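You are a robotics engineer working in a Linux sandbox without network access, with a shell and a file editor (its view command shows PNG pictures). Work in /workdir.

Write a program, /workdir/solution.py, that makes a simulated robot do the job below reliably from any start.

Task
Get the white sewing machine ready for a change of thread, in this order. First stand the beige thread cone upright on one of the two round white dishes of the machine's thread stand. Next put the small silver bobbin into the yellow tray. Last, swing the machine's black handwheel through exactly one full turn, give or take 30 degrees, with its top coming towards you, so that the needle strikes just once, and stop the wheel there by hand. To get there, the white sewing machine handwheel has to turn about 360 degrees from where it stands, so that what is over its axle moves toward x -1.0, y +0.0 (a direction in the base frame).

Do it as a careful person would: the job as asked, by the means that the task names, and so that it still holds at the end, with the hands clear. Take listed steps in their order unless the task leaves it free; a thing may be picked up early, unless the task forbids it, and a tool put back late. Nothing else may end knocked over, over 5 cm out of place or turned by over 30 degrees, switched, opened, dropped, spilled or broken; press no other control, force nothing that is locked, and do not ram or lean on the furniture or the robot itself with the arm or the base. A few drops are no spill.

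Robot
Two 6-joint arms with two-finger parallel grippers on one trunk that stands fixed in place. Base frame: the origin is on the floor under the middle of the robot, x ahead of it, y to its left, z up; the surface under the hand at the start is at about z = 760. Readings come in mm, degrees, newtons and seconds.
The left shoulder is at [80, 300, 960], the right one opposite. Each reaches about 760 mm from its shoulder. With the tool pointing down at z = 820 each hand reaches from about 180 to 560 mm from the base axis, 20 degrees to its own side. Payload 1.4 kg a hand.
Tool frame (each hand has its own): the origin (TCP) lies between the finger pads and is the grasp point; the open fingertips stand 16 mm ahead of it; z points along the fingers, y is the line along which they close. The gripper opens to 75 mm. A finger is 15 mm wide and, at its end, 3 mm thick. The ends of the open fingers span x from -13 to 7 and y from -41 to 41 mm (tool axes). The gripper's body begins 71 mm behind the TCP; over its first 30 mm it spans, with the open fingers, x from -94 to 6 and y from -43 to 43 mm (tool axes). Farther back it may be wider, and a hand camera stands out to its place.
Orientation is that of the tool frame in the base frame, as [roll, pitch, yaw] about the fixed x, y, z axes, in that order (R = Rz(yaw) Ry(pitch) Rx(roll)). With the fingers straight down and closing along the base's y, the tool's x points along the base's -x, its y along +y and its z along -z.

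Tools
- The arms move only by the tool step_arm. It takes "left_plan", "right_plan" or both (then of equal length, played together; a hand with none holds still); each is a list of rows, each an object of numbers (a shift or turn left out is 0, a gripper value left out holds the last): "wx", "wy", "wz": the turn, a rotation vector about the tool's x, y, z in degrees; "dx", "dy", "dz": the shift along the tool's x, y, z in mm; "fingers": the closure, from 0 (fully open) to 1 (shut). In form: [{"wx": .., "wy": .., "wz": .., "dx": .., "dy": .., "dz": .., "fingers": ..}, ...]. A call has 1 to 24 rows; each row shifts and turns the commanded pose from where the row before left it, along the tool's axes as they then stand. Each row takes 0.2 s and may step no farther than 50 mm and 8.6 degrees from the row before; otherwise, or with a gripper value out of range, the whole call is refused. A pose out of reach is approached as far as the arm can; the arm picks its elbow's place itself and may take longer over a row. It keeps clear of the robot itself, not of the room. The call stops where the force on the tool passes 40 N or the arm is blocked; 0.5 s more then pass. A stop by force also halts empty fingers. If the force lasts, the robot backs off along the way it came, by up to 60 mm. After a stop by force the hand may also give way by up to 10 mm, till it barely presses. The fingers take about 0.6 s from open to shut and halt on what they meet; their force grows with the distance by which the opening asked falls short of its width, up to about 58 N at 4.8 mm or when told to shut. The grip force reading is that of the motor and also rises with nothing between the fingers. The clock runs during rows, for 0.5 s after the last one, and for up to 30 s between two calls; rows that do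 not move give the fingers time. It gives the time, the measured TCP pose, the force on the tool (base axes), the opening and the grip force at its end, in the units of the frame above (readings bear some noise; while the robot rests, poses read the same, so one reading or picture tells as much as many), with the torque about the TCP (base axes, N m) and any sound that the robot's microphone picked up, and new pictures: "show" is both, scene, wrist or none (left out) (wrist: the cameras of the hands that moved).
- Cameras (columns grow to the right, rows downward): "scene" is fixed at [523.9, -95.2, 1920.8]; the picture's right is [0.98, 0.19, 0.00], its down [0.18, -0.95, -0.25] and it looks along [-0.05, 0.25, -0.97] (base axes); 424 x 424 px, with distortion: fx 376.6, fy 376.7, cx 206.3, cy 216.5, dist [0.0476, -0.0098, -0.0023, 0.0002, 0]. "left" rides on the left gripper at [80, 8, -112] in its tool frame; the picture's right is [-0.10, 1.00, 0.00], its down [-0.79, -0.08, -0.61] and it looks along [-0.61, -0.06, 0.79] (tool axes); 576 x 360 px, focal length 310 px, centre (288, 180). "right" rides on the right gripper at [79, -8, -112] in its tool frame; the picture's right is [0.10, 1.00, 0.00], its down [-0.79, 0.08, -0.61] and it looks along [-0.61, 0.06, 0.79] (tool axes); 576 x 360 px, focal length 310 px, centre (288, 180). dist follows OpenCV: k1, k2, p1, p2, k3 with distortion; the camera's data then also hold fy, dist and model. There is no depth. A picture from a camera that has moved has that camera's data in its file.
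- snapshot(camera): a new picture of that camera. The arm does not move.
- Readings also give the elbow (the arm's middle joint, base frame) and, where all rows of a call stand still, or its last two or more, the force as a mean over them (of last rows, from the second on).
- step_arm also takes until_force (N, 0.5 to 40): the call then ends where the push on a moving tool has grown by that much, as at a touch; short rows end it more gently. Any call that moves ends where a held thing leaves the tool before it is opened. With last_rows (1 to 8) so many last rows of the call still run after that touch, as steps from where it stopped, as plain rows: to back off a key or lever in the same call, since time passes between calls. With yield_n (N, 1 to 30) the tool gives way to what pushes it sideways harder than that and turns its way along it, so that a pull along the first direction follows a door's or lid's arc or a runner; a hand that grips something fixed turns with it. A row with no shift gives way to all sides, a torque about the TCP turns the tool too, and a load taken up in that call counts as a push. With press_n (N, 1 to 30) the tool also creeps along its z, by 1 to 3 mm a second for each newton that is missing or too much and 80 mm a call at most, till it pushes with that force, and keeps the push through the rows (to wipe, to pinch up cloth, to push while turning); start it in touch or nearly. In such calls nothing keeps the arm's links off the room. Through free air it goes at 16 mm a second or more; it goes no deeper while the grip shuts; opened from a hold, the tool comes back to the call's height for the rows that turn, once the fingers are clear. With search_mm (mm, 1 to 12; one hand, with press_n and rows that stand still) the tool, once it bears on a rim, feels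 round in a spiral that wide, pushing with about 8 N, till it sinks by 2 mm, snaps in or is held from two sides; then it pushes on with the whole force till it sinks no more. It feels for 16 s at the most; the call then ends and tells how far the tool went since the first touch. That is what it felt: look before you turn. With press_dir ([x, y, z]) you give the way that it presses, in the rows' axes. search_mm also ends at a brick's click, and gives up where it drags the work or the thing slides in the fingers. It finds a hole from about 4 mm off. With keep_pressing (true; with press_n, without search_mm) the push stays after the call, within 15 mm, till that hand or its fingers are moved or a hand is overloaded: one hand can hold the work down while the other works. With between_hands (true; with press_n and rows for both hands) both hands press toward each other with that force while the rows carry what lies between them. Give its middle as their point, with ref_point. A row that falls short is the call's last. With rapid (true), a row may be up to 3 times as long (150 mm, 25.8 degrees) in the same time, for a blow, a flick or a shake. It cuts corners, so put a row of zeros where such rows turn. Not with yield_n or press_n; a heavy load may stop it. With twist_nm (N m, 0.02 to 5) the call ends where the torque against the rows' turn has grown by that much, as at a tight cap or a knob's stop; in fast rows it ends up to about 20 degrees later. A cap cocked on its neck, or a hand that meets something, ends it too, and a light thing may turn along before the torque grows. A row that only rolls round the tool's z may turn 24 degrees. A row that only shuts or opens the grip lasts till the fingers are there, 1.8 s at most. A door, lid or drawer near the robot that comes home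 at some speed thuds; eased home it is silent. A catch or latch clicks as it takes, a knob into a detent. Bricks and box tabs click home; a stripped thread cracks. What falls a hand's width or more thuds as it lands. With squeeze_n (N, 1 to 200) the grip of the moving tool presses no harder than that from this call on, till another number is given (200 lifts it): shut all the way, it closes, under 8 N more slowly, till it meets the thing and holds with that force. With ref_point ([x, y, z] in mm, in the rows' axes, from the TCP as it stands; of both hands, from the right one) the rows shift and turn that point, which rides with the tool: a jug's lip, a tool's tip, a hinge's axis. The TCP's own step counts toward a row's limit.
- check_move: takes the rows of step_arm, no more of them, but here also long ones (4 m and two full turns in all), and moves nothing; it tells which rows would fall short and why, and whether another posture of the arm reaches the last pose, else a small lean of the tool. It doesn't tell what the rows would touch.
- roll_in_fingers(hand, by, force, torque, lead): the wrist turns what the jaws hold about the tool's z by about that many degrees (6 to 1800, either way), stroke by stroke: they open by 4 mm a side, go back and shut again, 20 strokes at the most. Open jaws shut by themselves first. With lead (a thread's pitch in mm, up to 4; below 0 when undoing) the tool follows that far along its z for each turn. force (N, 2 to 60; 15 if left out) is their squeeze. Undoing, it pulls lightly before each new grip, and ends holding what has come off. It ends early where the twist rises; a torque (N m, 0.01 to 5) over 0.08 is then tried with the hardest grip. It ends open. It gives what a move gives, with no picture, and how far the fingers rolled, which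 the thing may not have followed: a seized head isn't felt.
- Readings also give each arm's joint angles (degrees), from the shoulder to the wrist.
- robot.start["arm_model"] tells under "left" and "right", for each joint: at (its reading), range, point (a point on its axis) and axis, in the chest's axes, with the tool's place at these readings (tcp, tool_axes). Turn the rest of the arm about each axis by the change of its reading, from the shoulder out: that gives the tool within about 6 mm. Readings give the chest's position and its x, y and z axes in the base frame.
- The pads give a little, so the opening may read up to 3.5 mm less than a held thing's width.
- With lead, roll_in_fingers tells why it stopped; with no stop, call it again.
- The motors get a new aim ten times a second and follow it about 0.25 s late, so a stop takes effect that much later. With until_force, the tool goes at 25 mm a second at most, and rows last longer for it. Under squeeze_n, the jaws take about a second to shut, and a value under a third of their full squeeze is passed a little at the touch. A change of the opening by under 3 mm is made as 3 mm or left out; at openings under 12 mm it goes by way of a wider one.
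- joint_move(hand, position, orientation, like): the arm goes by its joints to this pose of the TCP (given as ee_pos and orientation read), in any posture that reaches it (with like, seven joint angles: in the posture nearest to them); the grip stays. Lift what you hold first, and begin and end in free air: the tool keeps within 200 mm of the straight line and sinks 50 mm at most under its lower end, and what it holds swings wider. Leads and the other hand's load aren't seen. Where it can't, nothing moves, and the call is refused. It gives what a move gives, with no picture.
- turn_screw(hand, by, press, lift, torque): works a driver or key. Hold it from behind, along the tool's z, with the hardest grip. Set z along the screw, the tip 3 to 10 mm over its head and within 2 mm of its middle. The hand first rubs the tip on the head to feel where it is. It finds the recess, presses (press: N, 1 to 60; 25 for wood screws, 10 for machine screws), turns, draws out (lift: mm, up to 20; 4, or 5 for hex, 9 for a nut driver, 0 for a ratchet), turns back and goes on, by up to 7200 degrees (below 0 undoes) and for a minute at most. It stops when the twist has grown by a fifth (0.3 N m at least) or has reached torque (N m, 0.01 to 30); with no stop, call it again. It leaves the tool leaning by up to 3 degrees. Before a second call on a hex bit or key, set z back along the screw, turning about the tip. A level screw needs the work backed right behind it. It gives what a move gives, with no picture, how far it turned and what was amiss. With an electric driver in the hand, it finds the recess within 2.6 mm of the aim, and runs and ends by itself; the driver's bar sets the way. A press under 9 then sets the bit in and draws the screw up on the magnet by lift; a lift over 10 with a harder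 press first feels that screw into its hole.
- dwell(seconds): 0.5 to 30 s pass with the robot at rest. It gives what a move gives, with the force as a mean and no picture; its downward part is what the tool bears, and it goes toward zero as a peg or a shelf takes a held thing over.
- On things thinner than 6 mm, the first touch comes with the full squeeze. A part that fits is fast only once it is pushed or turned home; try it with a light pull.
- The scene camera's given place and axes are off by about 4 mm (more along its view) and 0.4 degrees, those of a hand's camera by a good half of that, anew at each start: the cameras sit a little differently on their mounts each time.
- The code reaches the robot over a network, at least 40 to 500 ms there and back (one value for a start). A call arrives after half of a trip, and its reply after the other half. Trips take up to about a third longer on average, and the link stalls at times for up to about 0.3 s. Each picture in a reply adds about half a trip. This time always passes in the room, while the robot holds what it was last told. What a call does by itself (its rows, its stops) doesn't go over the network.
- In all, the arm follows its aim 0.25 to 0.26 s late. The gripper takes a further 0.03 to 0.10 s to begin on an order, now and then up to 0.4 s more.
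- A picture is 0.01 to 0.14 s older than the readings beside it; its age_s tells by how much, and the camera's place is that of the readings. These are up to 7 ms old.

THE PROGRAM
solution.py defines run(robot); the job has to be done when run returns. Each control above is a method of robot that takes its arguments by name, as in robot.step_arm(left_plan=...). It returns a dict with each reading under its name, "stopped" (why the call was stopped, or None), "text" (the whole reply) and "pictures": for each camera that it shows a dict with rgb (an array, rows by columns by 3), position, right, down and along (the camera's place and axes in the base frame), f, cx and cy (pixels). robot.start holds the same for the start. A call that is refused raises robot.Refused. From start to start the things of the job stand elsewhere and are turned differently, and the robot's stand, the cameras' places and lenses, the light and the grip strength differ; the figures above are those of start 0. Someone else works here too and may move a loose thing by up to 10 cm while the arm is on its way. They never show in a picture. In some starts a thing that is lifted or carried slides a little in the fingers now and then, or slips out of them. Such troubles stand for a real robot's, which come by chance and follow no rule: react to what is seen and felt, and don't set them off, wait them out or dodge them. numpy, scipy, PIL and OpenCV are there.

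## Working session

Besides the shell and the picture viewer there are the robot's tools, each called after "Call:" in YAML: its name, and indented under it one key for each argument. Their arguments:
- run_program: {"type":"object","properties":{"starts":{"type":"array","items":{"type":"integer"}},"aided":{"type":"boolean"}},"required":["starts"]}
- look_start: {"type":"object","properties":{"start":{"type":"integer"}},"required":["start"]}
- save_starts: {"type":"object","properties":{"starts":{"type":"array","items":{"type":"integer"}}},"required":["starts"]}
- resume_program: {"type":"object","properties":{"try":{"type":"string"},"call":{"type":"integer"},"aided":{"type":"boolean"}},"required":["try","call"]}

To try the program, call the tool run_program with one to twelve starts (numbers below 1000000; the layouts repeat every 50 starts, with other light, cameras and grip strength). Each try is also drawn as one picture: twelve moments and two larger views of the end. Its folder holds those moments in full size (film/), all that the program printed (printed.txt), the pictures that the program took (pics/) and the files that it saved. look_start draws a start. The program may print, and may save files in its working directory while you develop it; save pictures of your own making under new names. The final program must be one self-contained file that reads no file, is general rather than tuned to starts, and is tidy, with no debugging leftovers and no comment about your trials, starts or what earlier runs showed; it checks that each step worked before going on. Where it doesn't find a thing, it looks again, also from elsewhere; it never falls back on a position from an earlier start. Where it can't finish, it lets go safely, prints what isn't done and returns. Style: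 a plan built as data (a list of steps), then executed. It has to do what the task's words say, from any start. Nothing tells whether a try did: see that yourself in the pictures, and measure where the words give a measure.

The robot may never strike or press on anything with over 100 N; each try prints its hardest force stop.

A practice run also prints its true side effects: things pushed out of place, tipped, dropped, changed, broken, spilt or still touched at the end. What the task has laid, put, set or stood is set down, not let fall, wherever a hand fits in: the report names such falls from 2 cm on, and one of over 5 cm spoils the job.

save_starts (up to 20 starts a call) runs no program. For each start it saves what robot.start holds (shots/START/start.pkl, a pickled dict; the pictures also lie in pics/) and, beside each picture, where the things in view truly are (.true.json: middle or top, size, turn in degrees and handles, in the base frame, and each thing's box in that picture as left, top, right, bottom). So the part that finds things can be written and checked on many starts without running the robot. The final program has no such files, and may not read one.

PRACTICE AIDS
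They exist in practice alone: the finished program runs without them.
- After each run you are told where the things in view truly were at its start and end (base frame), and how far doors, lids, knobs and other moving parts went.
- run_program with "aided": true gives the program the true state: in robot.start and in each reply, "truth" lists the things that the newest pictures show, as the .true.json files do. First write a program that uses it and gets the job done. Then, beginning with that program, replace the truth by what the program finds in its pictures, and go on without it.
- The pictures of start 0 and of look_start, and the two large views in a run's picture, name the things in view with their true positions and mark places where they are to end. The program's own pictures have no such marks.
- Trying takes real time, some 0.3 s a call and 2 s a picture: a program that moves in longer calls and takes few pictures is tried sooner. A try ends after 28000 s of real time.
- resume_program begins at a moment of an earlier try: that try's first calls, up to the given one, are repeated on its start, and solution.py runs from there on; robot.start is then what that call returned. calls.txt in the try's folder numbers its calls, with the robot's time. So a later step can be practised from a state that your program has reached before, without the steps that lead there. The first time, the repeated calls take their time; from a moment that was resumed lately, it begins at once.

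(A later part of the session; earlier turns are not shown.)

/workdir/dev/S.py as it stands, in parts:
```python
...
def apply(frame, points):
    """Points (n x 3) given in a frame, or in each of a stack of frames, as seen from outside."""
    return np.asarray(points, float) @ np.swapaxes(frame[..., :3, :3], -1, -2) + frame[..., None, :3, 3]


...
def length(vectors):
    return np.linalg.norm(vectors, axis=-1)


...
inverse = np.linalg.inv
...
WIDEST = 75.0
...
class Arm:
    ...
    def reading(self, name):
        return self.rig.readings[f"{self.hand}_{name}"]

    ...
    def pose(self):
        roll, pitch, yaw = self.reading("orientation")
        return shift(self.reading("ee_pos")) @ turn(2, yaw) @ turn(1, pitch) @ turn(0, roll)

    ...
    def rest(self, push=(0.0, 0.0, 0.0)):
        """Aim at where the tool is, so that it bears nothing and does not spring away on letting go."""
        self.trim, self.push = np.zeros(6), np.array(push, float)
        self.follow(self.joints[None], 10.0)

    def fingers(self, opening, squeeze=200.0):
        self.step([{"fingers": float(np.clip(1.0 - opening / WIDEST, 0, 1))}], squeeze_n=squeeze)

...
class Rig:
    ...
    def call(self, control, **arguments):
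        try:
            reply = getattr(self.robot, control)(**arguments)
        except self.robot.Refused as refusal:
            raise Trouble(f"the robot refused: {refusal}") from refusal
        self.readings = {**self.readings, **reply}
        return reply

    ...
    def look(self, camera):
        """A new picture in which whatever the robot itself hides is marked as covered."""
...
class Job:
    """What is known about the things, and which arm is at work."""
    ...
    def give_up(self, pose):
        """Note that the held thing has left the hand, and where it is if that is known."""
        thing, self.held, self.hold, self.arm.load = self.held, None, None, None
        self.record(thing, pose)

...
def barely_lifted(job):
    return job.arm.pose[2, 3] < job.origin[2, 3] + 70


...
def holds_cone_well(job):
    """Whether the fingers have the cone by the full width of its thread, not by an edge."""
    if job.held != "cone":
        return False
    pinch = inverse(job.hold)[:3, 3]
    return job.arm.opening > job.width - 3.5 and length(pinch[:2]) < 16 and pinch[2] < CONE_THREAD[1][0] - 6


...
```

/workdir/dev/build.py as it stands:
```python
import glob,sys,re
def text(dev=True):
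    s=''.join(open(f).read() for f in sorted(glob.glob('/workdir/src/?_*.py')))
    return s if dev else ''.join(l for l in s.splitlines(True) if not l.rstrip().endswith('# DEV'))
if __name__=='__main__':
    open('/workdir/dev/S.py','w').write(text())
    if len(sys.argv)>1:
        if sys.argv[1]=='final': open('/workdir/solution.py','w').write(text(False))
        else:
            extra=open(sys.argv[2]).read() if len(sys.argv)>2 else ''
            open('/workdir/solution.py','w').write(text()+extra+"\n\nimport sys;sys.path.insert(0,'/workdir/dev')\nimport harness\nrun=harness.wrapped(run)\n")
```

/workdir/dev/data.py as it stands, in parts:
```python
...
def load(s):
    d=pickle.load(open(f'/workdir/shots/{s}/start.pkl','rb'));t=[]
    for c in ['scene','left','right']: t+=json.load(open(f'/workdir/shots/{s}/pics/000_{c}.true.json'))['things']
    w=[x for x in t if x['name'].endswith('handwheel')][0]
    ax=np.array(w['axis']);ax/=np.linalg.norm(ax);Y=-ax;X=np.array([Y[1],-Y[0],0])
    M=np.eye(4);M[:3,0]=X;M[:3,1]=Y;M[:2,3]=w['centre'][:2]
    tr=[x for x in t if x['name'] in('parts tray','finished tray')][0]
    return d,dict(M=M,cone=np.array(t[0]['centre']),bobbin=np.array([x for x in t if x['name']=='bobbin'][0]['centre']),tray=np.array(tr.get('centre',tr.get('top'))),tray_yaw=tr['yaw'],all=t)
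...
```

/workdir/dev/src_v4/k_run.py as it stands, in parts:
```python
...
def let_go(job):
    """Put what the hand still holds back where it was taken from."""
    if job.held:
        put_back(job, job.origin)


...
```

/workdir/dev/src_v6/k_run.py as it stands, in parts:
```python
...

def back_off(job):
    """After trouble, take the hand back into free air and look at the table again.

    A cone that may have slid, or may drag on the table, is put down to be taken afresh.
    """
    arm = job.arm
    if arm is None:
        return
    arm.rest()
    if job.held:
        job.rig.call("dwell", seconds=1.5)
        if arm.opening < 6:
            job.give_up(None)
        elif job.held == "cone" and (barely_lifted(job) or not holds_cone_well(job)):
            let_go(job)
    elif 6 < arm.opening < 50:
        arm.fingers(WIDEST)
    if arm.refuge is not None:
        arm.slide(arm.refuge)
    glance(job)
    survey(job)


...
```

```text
truly, at the start (base frame, mm): thread cone middle [599.0, -98.0, 853.0], turned -155.0 degrees; white sewing machine thread stand top [715.0, -70.0, 966.0], turned -90.0 degrees; bobbin middle [264.0, 8.0, 785.0], turned 2.0 degrees; finished tray top [283.0, 175.0, 783.0], turned 65.0 degrees; white sewing machine handwheel middle [485.0, 101.0, 1005.0], turned to -0.0 degrees (shut 0.0, open 360.0); thread cone middle [330.0, -320.0, 845.0], turned 177.0 degrees; oil can middle [450.0, -450.0, 853.0], turned 130.0 degrees; seam tape roll middle [500.0, -330.0, 766.0], turned 90.0 degrees; white sewing machine bobbin cover middle [485.0, 403.0, 799.0], slid to 0.0 (shut 0.0, open 70.0); white sewing machine reverse lever middle [407.0, 198.0, 855.0], turned to 0.0 degrees (shut 0.0, open 30.0); parts tray middle [283.0,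 175.0, 789.0], turned 65.0 degrees; white sewing machine stitch dial middle [415.0, 185.0, 930.0], turned to 90.0 degrees (shut 0.0, open 180.0); white sewing machine foot lifter middle [446.0, 565.0, 912.0], turned to -0.0 degrees (shut 0.0, open 60.0); thread cone middle [650.0, -350.0, 833.0], turned 27.0 degrees; thread cone middle [630.0, -470.0, 833.0], turned -179.0 degrees; cross screwdriver middle [670.0, -265.0, 772.0], turned -180.0 degrees
truly, at the end (base frame, mm): thread cone middle [720.0, -153.0, 1039.0], turned -139.0 degrees; white sewing machine thread stand top [715.0, -70.0, 966.0], turned -90.0 degrees; bobbin middle [276.0, 177.0, 789.0], turned 20.0 degrees; finished tray top [277.0, 170.0, 783.0], turned 66.0 degrees; white sewing machine handwheel middle [485.0, 101.0, 1005.0], turned to 359.2 degrees (shut 0.0, open 360.0); thread cone middle [330.0, -320.0, 845.0], turned 177.0 degrees; oil can middle [450.0, -450.0, 853.0], turned 130.0 degrees; white sewing machine foot lifter middle [446.0, 565.0, 912.0], turned to -0.0 degrees (shut 0.0, open 60.0); seam tape roll middle [500.0, -330.0, 766.0], turned 90.0 degrees; notepad middle [370.0, -590.0, 764.0], turned 100.0 degrees; white sewing machine stitch dial middle [415.0, 185.0, 930.0], turned to 90.0 degrees (shut 0.0, open 180.0); parts tray middle [277.0, 170.0, 789.0], turned 66.0 degrees; white sewing machine reverse lever middle [407.0, 198.0, 855.0], turned to 0.0 degrees (shut 0.0, open 30.0); thread cone middle [650.0, -350.0, 833.0], turned 27.0 degrees; thread cone middle [630.0, -470.0, 833.0], turned -179.0 degrees
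truly, parts that move: white sewing machine handwheel turns from 0 (shut) to 360 (open) degrees: -0 at the start, -0 to 359.2 on the way, 359.2 at the end; white sewing machine bobbin cover slides from 0 (shut) to 70 (open) mm: 0 at the start, 0 to 0 on the way, 0 at the end; white sewing machine reverse lever turns from 0 (shut) to 30 (open) degrees: 0 at the start, 0 to 0 on the way, 0 at the end; white sewing machine stitch dial turns from 0 (shut) to 180 (open) degrees: 90 at the start, 90 to 90 on the way, 90 at the end; white sewing machine foot lifter turns from 0 (shut) to 60 (open) degrees: -0 at the start, -0 to -0 on the way, -0 at the end; white sewing machine table power switch turns from 0 (shut) to 90 (open) degrees: 0 at the start, 0 to 0 on the way, 0 at the end
Done.

start 1223: the program ran to its end; ended at 243 s after 158 calls; force stops 0; side effects: none; picture: runs/045_start1223/film.png
truly, at the start (base frame, mm): thread cone middle [563.0, -167.0, 853.0], turned -10.0 degrees; white sewing machine thread stand top [715.0, -70.0, 966.0], turned -90.0 degrees; bobbin middle [342.0, -67.0, 785.0], turned -104.0 degrees; finished tray top [289.0, 49.0, 783.0], turned -75.0 degrees; white sewing machine handwheel middle [485.0, 101.0, 1005.0], turned to -0.0 degrees (shut 0.0, open 360.0); thread cone middle [330.0, -320.0, 845.0], turned 177.0 degrees; oil can middle [450.0, -450.0, 853.0], turned 130.0 degrees; seam tape roll middle [500.0, -330.0, 766.0], turned 90.0 degrees; white sewing machine bobbin cover middle [485.0, 403.0, 799.0], slid to 0.0 (shut 0.0, open 70.0); white sewing machine reverse lever middle [407.0, 198.0, 855.0], turned to 0.0 degrees (shut 0.0, open 30.0); white sewing machine stitch dial middle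 [415.0, 185.0, 930.0], turned to 90.0 degrees (shut 0.0, open 180.0); thread cone middle [650.0, -350.0, 833.0], turned 27.0 degrees; thread cone middle [630.0, -470.0, 833.0], turned -179.0 degrees; cross screwdriver middle [670.0, -265.0, 772.0], turned -180.0 degrees; notepad middle [370.0, -590.0, 764.0], turned 100.0 degrees; parts tray middle [289.0, 49.0, 789.0], turned -75.0 degrees
truly, at the end (base frame, mm): thread cone middle [711.0, -153.0, 1039.0], turned 57.0 degrees; white sewing machine thread stand top [715.0, -70.0, 966.0], turned -90.0 degrees; bobbin middle [291.0, 47.0, 789.0], turned -22.0 degrees; finished tray top [291.0, 44.0, 783.0], turned -75.0 degrees; white sewing machine handwheel middle [485.0, 101.0, 1005.0], turned to 359.6 degrees (shut 0.0, open 360.0); thread cone middle [330.0, -320.0, 845.0], turned 177.0 degrees; oil can middle [450.0, -450.0, 853.0], turned 130.0 degrees; white sewing machine stitch dial middle [415.0, 185.0, 930.0], turned to 90.0 degrees (shut 0.0, open 180.0); white sewing machine reverse lever middle [407.0, 198.0, 855.0], turned to 0.0 degrees (shut 0.0, open 30.0); white sewing machine presser foot middle [493.0, 510.0, 831.0], slid to -0.0 (shut 0.0, open 18.0); white sewing machine bobbin cover middle [485.0, 403.0, 799.0], slid to 0.0 (shut 0.0, open 70.0); seam tape roll middle [500.0, -330.0, 766.0], turned 90.0 degrees; notepad middle [370.0, -590.0, 764.0], turned 100.0 degrees; thread cone middle [650.0, -350.0, 833.0], turned 27.0 degrees; thread cone middle [630.0, -470.0, 833.0], turned -179.0 degrees
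truly, parts that move: white sewing machine handwheel turns from 0 (shut) to 360 (open) degrees: -0 at the start, -0 to 359.6 on the way, 359.6 at the end; white sewing machine bobbin cover slides from 0 (shut) to 70 (open) mm: 0 at the start, 0 to 0 on the way, 0 at the end; white sewing machine reverse lever turns from 0 (shut) to 30 (open) degrees: 0 at the start, 0 to 0 on the way, 0 at the end; white sewing machine stitch dial turns from 0 (shut) to 180 (open) degrees: 90 at the start, 90 to 90 on the way, 90 at the end; white sewing machine table power switch turns from 0 (shut) to 90 (open) degrees: 0 at the start, 0 to 0 on the way, 0 at the end; white sewing machine presser foot slides from 0 (shut) to 18 (open) mm: -0 at the start, -0 to -0 on the way, -0 at the end
pick up the bobbin: the bobbin is not where it seemed to be
Done.
```

View /workdir/runs/045_start1217/film.png

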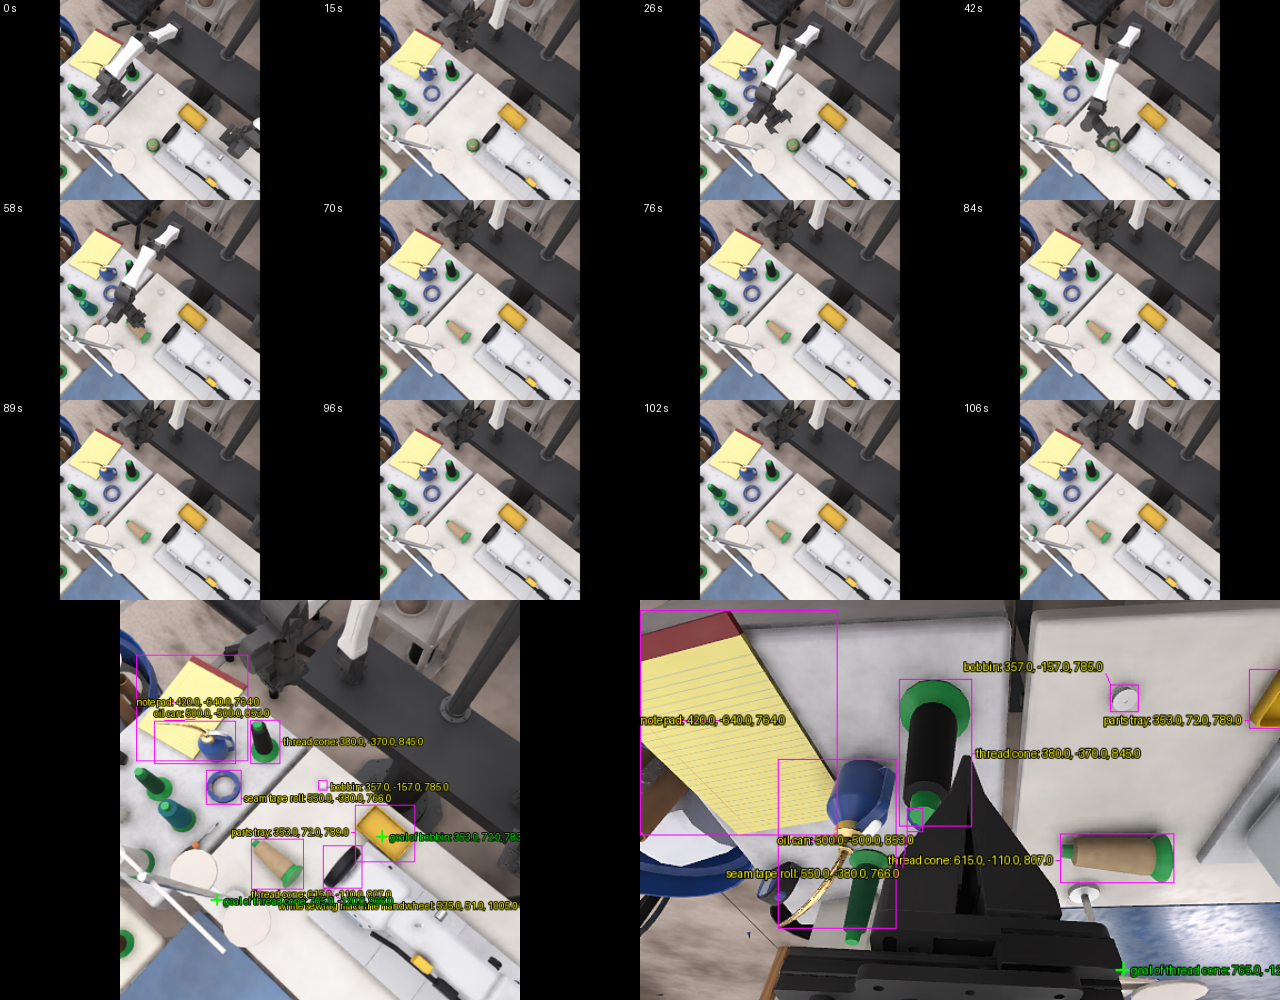

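```bash
cd /workdir && sed -n 12,50p runs/045_start1217/calls.txt | tr '\n' ';'; ls runs/045_start1217/pics | grep png | tr '\n' ' '; ls runs/045_start1217/film | tr '\n' ' '
```

```text
12 31.1 s step_arm;13 31.9 s step_arm;14 32.7 s step_arm;15 33.5 s step_arm;16 34.4 s step_arm;17 34.5 s snapshot;18 36.7 s step_arm;19 38.0 s step_arm;20 38.9 s step_arm;21 39.0 s snapshot;22 40.2 s step_arm;23 41.2 s step_arm;24 42.2 s step_arm;25 43.3 s step_arm;26 45.7 s step_arm;27 45.8 s snapshot;28 47.6 s step_arm;29 50.1 s step_arm;30 51.1 s step_arm;31 53.2 s dwell;32 57.9 s step_arm;33 58.0 s snapshot;34 65.6 s step_arm;35 66.8 s step_arm;36 66.9 s snapshot;37 68.9 s step_arm;38 70.0 s step_arm;39 70.1 s snapshot;40 71.1 s snapshot;41 73.3 s step_arm;42 74.4 s step_arm;43 74.5 s snapshot;44 75.5 s snapshot;45 77.8 s step_arm;46 79.0 s step_arm;47 79.2 s snapshot;48 80.2 s snapshot;49 82.4 s step_arm;50 83.6 s step_arm;000_left.png 000_right.png 000_scene.png 001_scene.png 006_scene.png 011_scene.png 014_right.png 021_right.png 026_right.png 033_right.png 041_scene.png 045_scene.png 048_scene.png 049_scene.png 052_scene.png 053_scene.png 056_scene.png 057_scene.png 060_scene.png 061_scene.png 064_scene.png 065_scene.png 068_scene.png 069_scene.png 072_scene.png 073_scene.png 076_scene.png 077_scene.png 080_scene.png 081_scene.png 00_0s.png 01_15s.png 02_26s.png 03_42s.png 04_58s.png 05_70s.png 06_76s.png 07_84s.png 08_89s.png 09_96s.png 10_102s.png 11_106s.png 
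```

```bash
cd /workdir && cat > dev/x_look.py <<'EOF'


def run(robot):
    job=Job(robot);rig=job.rig;arm=rig.arms['right']
    print(robot.start.get('text','')[:300])
    for k in range(3):
        v=rig.look('right');rig.look('scene')
        cs=[x for x in rig.readings.get('truth',[]) if x['name']=='thread cone']
        x=min(cs,key=lambda x:length(np.array(x['centre'])-arm.pose[:3,3]))
        print(arm.pose[:3,3],arm.reading('orientation'),arm.opening,arm.reading('grasp_force'),{k:x[k] for k in x if k not in('box','name')},apply(inverse(arm.pose),[x['centre']]))
        rig.call('dwell',seconds=0.7)
EOF
python dev/build.py dev dev/x_look.py
```

```text
(no output)
```

Call:
resume_program:
  try: "045_start1217"
  call: 29
  aided: true

```text
start 1217: the program ran to its end; ended at 55 s after 9 calls; force stops 0; side effects: thread cone was let fall 2 cm into its place; picture: runs/046_start1217/film.png
truly, at the start (base frame, mm): thread cone middle [618.0, 9.0, 853.0], turned 139.0 degrees; white sewing machine thread stand top [765.0, -120.0, 966.0], turned -90.0 degrees; bobbin middle [357.0, -157.0, 785.0], turned 175.0 degrees; finished tray top [353.0, 72.0, 783.0], turned 88.0 degrees; white sewing machine handwheel middle [535.0, 51.0, 1005.0], turned to -0.0 degrees (shut 0.0, open 360.0); thread cone middle [380.0, -370.0, 845.0], turned 177.0 degrees; seam tape roll middle [550.0, -380.0, 766.0], turned 90.0 degrees; oil can middle [500.0, -500.0, 853.0], turned 130.0 degrees; white sewing machine reverse lever middle [457.0, 148.0, 855.0], turned to 0.0 degrees (shut 0.0, open 30.0); thread cone middle [700.0, -400.0, 833.0], turned 27.0 degrees; white sewing machine bobbin cover middle [535.0, 353.0, 799.0], slid to 0.0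 (shut 0.0, open 70.0); parts tray middle [353.0, 72.0, 789.0], turned 88.0 degrees; cross screwdriver middle [720.0, -315.0, 772.0], turned -180.0 degrees; thread cone middle [680.0, -520.0, 833.0], turned -179.0 degrees; notepad middle [420.0, -640.0, 764.0], turned 100.0 degrees; thread cone middle [870.0, -400.0, 845.0], turned -143.0 degrees
truly, at the end (base frame, mm): thread cone middle [613.0, 6.0, 853.0], turned 142.0 degrees; white sewing machine thread stand top [765.0, -120.0, 966.0], turned -90.0 degrees; bobbin middle [357.0, -157.0, 785.0], turned 175.0 degrees; finished tray top [353.0, 72.0, 783.0], turned 88.0 degrees; white sewing machine handwheel middle [535.0, 51.0, 1005.0], turned to -0.0 degrees (shut 0.0, open 360.0); white sewing machine reverse lever middle [457.0, 148.0, 855.0], turned to 0.0 degrees (shut 0.0, open 30.0); parts tray middle [353.0, 72.0, 789.0], turned 88.0 degrees; white sewing machine bobbin cover middle [535.0, 353.0, 799.0], slid to 0.0 (shut 0.0, open 70.0); cross screwdriver middle [720.0, -315.0, 772.0], turned -180.0 degrees; seam tape roll middle [550.0, -380.0, 766.0], turned 90.0 degrees; thread cone middle [700.0, -400.0, 833.0], turned 27.0 degrees
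truly, parts that move: white sewing machine handwheel turns from 0 (shut) to 360 (open) degrees: -0 at the start, -0 to -0 on the way, -0 at the end; white sewing machine reverse lever turns from 0 (shut) to 30 (open) degrees: 0 at the start, 0 to 0 on the way, 0 at the end; white sewing machine bobbin cover slides from 0 (shut) to 70 (open) mm: 0 at the start, 0 to 0 on the way, 0 at the end
time: 50.1
left_ee_pos: [262.0, 334.7, 1028.5]
left_orientation: [-179.9, 11.9, -169.9]
left_ft_force: [0.3, -0.5, 0.1]
left_ft_torque: [-0.03, 0.02, -0.01]
left_opening: 75.0
left_grasp_force: 0.1
left_joint angles: [-9.8, -14.7, 0.0, 105.3, 77.5, 89.9, 0.2]
left_elbow: [13.7, 292.0, 1215.0]
right_
[610.1  18.2 952.1] [-154.9, 76.1, -75.0] 34.8 20.9 {'centre': [617.0, 8.0, 855.0], 'size': [76.0, 72.0, 147.0], 'yaw': 141.0, 'tilt': 3, 'foot_top_z': [779.0, 932.0]} [[97.1  1.5 12.6]]
[607.2  19.  953.9] [-157.7, 76.8, -77.1] 0.0 42.2 {'centre': [613.0, 6.0, 853.0], 'size': [76.0, 72.0, 147.0], 'yaw': 142.0, 'tilt': 0, 'foot_top_z': [780.0, 927.0]} [[101.4   1.    9.8]]
[607.2  19.  953.7] [-157.8, 76.8, -77.2] 0.0 42.1 {'centre': [613.0, 6.0, 853.0], 'size': [76.0, 72.0, 147.0], 'yaw': 142.0, 'tilt': 0, 'foot_top_z': [780.0, 927.0]} [[101.2   1.    9.8]]
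```

```bash
cd /workdir && ls runs/046_start1217/pics | grep png | tr '\n' ' '; python - <<'EOF'
import cv2,glob,json,numpy as np
a='/workdir/runs/045_start1217/pics/';fs=[a+'021_right.png',a+'026_right.png',a+'033_right.png']+sorted(glob.glob('/workdir/runs/046_start1217/pics/*_right.png'))[-3:]
ims=[]
for f in fs:
    im=cv2.imread(f);j=json.load(open(f[:-3]+'json'));print(f[-30:],np.round(j['position']),np.round(j['along'],2))
    cv2.putText(im,f[14:17]+' '+f[-13:-4],(5,20),0,.7,(255,0,255),2);ims.append(cv2.resize(im,None,fx=.8,fy=.8))
cv2.imwrite('/workdir/dev/a.png',np.vstack([np.hstack(ims[:3]),np.hstack(ims[3:])]))
EOF
```

```text
038_right.png 039_scene.png 041_right.png 042_scene.png 044_right.png 045_scene.png 5_start1217/pics/021_right.png [ 599. -160.  869.] [0.09 0.95 0.31]
5_start1217/pics/026_right.png [ 599. -109.  862.] [0.08 0.92 0.38]
5_start1217/pics/033_right.png [ 597. -107.  861.] [0.09 0.91 0.39]
6_start1217/pics/038_right.png [ 603. -108.  901.] [0.05 0.91 0.41]
6_start1217/pics/041_right.png [ 600. -108.  901.] [0.04 0.91 0.42]
6_start1217/pics/044_right.png [ 600. -108.  901.] [0.04 0.91 0.42]
```

View /workdir/dev/a.png

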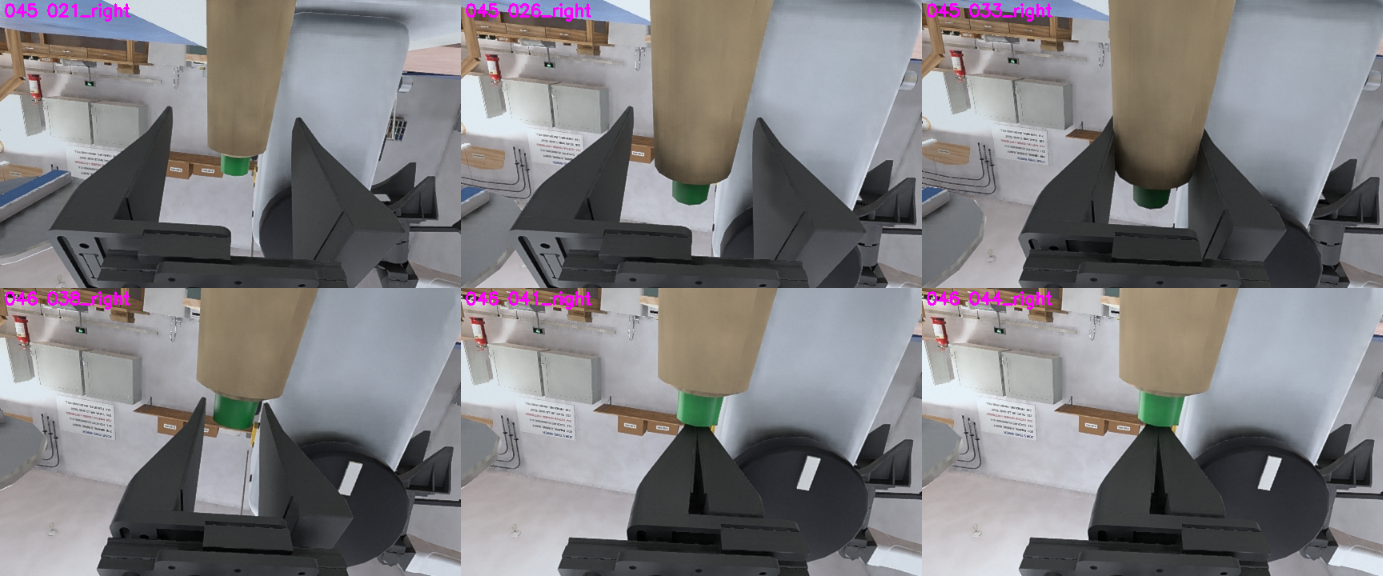

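```bash
cd /workdir && python - <<'EOF'
s=open('src/k_run.py').read()
old=s[s.index('def back_off(job):'):s.index('    if arm.refuge is not None:')]
new='''def back_off(job):
    """After trouble, take the hand back into free air and look at the table again.

    A cone that may have slid, or may drag on the table, is put down to be taken afresh.
    Over one that has slipped out, the fingers open first, so that they do not hook its tip.
    """
    arm, had = job.arm, job.held
    if arm is None:
        return
    arm.rest()
    if had:
        job.rig.call("dwell", seconds=1.5)
    if had and arm.opening < 6:
        job.give_up(None)
    if job.held == "cone" and (barely_lifted(job) or not holds_cone_well(job)):
        let_go(job)
    elif not job.held and (had == "cone" or 6 < arm.opening < 50):
        arm.fingers(WIDEST)
'''
open('src/k_run.py','w').write(s.replace(old,new))
EOF
python dev/build.py; cat dev/t_plan.py | head -30; cat dev/wire.py | head -30
```

```text
from logs import *
from multiprocessing import Pool
class R:
    def __init__(s,d): s.start=d;s.n=[]
    def note(s,tag,**kw): s.n.append((tag,kw))
def setup(s):
    d,t=load(s);r=R(d);job=Job(r);rig=job.rig;rig.machine=t['M'];rig.room=Room(t['M'])
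    rig.overview=view_at([('s',{},d)],0,'scene')[0]
    for h in HANDS: rig.readings[h+'_joint angles']=list(np.insert(PARKED-np.eye(6)[0]*35,2,0))
    job.record('cone',shift([*t['cone'][:2],780]));job.record('tray',shift([*t['tray'][:2],780])@turn(2,t['tray_yaw']));job.record('bobbin',shift([*t['bobbin'][:2],780]))
    return job,r,t
def one(s):
    job,r,t=setup(s);out=''
    try:
        h,g=choose_cone_grip(job,job.places['cone'],STANDING);out+='cone %s %.2f az %d dip %d'%(h[0],r.n[0][1]['best'],heading(g[:3,2]),-np.degrees(np.arcsin(g[2,2])))+(' REGRIP' if len(r.n)>1 else '')
        pl=best_placing(job,h,inverse(g),np.eye(4));job.record('cone',pl[0]@inverse(g));out+=' place %.2f'%pl[1]
    except Trouble as e: out+=str(e)
    try:
        c=choose_bobbin_grip(job,job.places['bobbin'][:3,3],job.places['tray']);out+=' | bob %.2f %s %d %d lay %s'%(r.n[-1][1]['best'],c[0][0],c[1],c[2],show(best_laying(job,c[0],job.places['tray'],c[2])[0]))
    except Trouble as e: out+=' | '+str(e)
    return s,out
if __name__=='__main__':
    for s,o in Pool(2).map(one,range(50)): print(s,o)
import sys;sys.path.insert(0,'/workdir/dev')
from data import *
def box(x0,x1,y0,y1,z0,z1):
    C=np.array([[x,y,z] for x in(x0,x1) for y in(y0,y1) for z in(z0,z1)],float)
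    return [np.linspace(C[i],C[j],12) for i in range(8) for j in range(i+1,8) if bin(i^j).count('1')==1]
def circ(c,r,ax):
    a=np.linspace(0,2*np.pi,40);u=np.eye(3)[(ax+1)%3];v=np.eye(3)[(ax+2)%3]
    return [np.array(c)+r*(np.outer(np.cos(a),u)+np.outer(np.sin(a),v))]
def draw(p,lines,k=2,col=(255,0,0),im=None):
    if im is None: im=cv2.resize(p['rgb'],None,fx=k,fy=k,interpolation=cv2.INTER_CUBIC)
    for L in lines:
        ok=(L-p['position'])@p['along']>30
        uv=proj(p,L[ok])*k
        if len(uv)>1 and np.abs(uv).max()<1e4: cv2.polylines(im,[np.round((uv-.5)*8).astype('i4')],False,col,1,cv2.LINE_AA,3)
    return im
def tf(M,lines): return [L@M[:3,:3].T+M[:3,3] for L in lines]
def grid(ims,cols,out='/workdir/dev/a.png'):
    h=max(i.shape[0] for i in ims);w=max(i.shape[1] for i in ims)
    G=np.zeros((h*((len(ims)+cols-1)//cols),w*cols,3),'u1')
    for k,i in enumerate(ims): G[h*(k//cols):h*(k//cols)+i.shape[0],w*(k%cols):w*(k%cols)+i.shape[1]]=i
    cv2.imwrite(out,G[...,::-1])
```

```bash
cd /workdir && ls && ls src dev && wc -l src/*.py && cat dev/build.py
```

```text
dev
pics
runs
shots
solution.py
src
start0
dev:
S.py
__pycache__
a.png
b.png
build.py
cache.pkl
data.py
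fallback_027.py
final_038.py
final_043.py
final_044.py
final_045.py
harness.py
kin.py
lib0.py
logs.py
m0.png
m12.png
m24.png
m36.png
m48.png
mont.py
rows255.pkl
src_v1
src_v2
src_v3
src_v4
src_v5
src_v6
t_1108.py
t_1108b.py
t_1158.py
t_1158b.py
t_blk.py
t_blk2.py
t_bob.py
t_bob2.py
t_bv.py
t_cache.py
t_cn.py
t_cone.py
t_cone2.py
t_crank.py
t_dbg.py
t_dist.py
t_dn.py
t_fing.py
t_fric.py
t_j.py
t_m2.py
t_machine.py
t_mv.py
t_op.py
t_pic.py
t_pin.py
t_plan.py
t_r2.py
t_raw.py
t_reach.py
t_scene.py
t_sl.py
t_str.py
t_sum.py
t_tab.py
t_things.py
t_tips.py
t_tr2.py
t_tr3.py
t_tr4.py
t_tr5.py
t_tray.py
t_wheel0.py
t_wr.py
t_wr2.py
t_wv.py
tab.py
wire.py
x1.py
x_fault.py
x_lay.py
x_look.py
x_slid.py
x_swing.py
x_wheel.py

src:
a_arm.py
b_shapes.py
c_vision.py
d_find.py
e_room.py
f_motion.py
g_job.py
h_cone.py
i_bobbin.py
j_wheel.py
k_run.py
  202 src/a_arm.py
   61 src/b_shapes.py
  240 src/c_vision.py
  271 src/d_find.py
  111 src/e_room.py
  166 src/f_motion.py
  210 src/g_job.py
  192 src/h_cone.py
  178 src/i_bobbin.py
  129 src/j_wheel.py
   68 src/k_run.py
 1828 total
import glob,sys,re
def text(dev=True):
    s=''.join(open(f).read() for f in sorted(glob.glob('/workdir/src/?_*.py')))
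    return s if dev else ''.join(l for l in s.splitlines(True) if not l.rstrip().endswith('# DEV'))
if __name__=='__main__':
    open('/workdir/dev/S.py','w').write(text())
    if len(sys.argv)>1:
        if sys.argv[1]=='final': open('/workdir/solution.py','w').write(text(False))
        else:
            extra=open(sys.argv[2]).read() if len(sys.argv)>2 else ''
            open('/workdir/solution.py','w').write(text()+extra+"\n\nimport sys;sys.path.insert(0,'/workdir/dev')\nimport harness\nrun=harness.wrapped(run)\n")
```

```bash
cd /workdir && cat src/k_run.py && cat dev/x_slid.py dev/x_fault.py
```

```text
# ---------------------------------------------------------------- the plan

Step = namedtuple("Step", "name actions is_done tries")

PLAN = [Step("find the sewing machine", (locate_machine,), lambda job: job.rig.room is not None, 3),
        Step("pick up the thread cone", (let_go, take_cone), lambda job: holds_cone_well(job) or cone_stands_on_dish(job), 10),
        Step("stand the cone on a dish", (stand_cone, survey), cone_stands_on_dish, 7),
        Step("pick up the bobbin", (take_bobbin,), lambda job: job.held == "bobbin" or job.bobbin_laid, 14),
        Step("lay the bobbin in the tray", (lay_bobbin, survey), lambda job: job.bobbin_laid, 6),
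        Step("turn the handwheel once", (turn_wheel, survey), wheel_has_turned, 8)]


def back_off(job):
    """After trouble, take the hand back into free air and look at the table again.

    A cone that may have slid, or may drag on the table, is put down to be taken afresh.
    Over one that has slipped out, the fingers open first, so that they do not hook its tip.
    """
    arm, had = job.arm, job.held
    if arm is None:
        return
    arm.rest()
    if had:
        job.rig.call("dwell", seconds=1.5)
    if had and arm.opening < 6:
        job.give_up(None)
    if job.held == "cone" and (barely_lifted(job) or not holds_cone_well(job)):
        let_go(job)
    elif not job.held and (had == "cone" or 6 < arm.opening < 50):
        arm.fingers(WIDEST)
    if arm.refuge is not None:
        arm.slide(arm.refuge)
    glance(job)
    survey(job)


def attempt(job, name, *actions):
    try:
        for action in actions:
            action(job)
    except (Trouble, ValueError) as trouble:
        job.note("TROUBLE", name=name, what=str(trouble))  # DEV
        __import__("traceback").print_exc() if isinstance(trouble, ValueError) else None  # DEV
        print(f"{name}: {trouble}")
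        return False
    return True


def steps_left(job):
    """The plan from its first step whose result does not hold."""
    return next((PLAN[number:] for number, step in enumerate(PLAN) if not step.is_done(job)), [])


def run(robot):
    job, tries = Job(robot), Counter()
    while left := steps_left(job):
        step = left[0]
        tries[step.name] += 1
        if tries[step.name] > step.tries:
            break
        if not attempt(job, step.name, *step.actions):
            attempt(job, "back off", back_off)
    if job.rig.room is not None:
        attempt(job, "let go", let_go)
        attempt(job, "take the hands away", park_arms)
    print("Not done: " + "; ".join(step.name for step in left if not step.is_done(job)) if left else "Done.")

_run=run
def run(robot):
    job=Job(robot);rig=job.rig
    view=rig.look("scene");found=find_machine(view)
    rig.machine,rig.room=found[0],Room(found[0]);fix=inverse(view.pose)@found[1]
    view.pose,rig.camera_fixes["scene"],rig.overview=view.pose@fix,fix,view
    arm=job.arm=rig.arms['left'];arm.target=arm.joints
    take_stock(job,view,("tray","bobbin"))
    job.origin=backed(arm.pose,-6.0,-21.0);job.width=43.5;job.cone_carried=True
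    dip=np.degrees(np.arcsin(-arm.pose[2,2]))
    job.take_up("cone",inverse(side_grip(108.0,0.0,dip)))
    arm.refuge=backed(job.origin,95.0,35.0,20.0)
    print('opening',arm.opening,arm.pose[:3,3],dip)
    attempt(job,"back off",back_off)
    print('after back off',job.held,job.places['cone'])
    global Job_
    Job_=job
    tries=Counter()
    while left:=steps_left(job):
        step=left[0]
        if step.name=="pick up the bobbin": break
        tries[step.name]+=1
        if tries[step.name]>step.tries: break
        if not attempt(job,step.name,*step.actions): attempt(job,"back off",back_off)
    print([s.name for s in left])


_done=set()
def _rng(job): return np.random.default_rng(int(abs(job.rig.robot.start['left_ee_pos'][0]*1000+job.rig.robot.start['right_ee_pos'][1]*77)))
def _tip(job):
    if 'cone' in _done: return stand_cone(job)
    _done.add('cone');arm=job.arm;g=_rng(job)
    for k in range(20):
        a=g.uniform(0,360);axis=np.array([np.cos(np.radians(a)),np.sin(np.radians(a)),0])
        p=shift(arm.aimed[:3,3]+22*UP)@twist(52*axis)@shift(-arm.aimed[:3,3])@arm.aimed
        if job.rig.room_now().ease(arm.hand,p[None,None],WIDEST)[0]>0.1: break
    print('FAULT tip axis',round(a))
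    arm.slide(p);arm.fingers(WIDEST);job.rig.call('dwell',seconds=2.0)
    arm.slide(backed(arm.aimed,10,70),push=np.zeros(3));arm.fingers(0.0)
    raise Trouble('FAULT cone')
def _drop(job):
    if 'bobbin' in _done: return lay_bobbin(job)
    _done.add('bobbin');arm=job.arm;g=_rng(job)
    arm.slide(arm.aimed@turn(0,g.uniform(-15,15)));arm.fingers(40.0);arm.fingers(0.0)
    raise Trouble('FAULT bobbin')
PLAN[2]=PLAN[2]._replace(actions=(_tip,survey))
PLAN[4]=PLAN[4]._replace(actions=(_drop,survey))
PLAN.pop()
del PLAN[3:]
```

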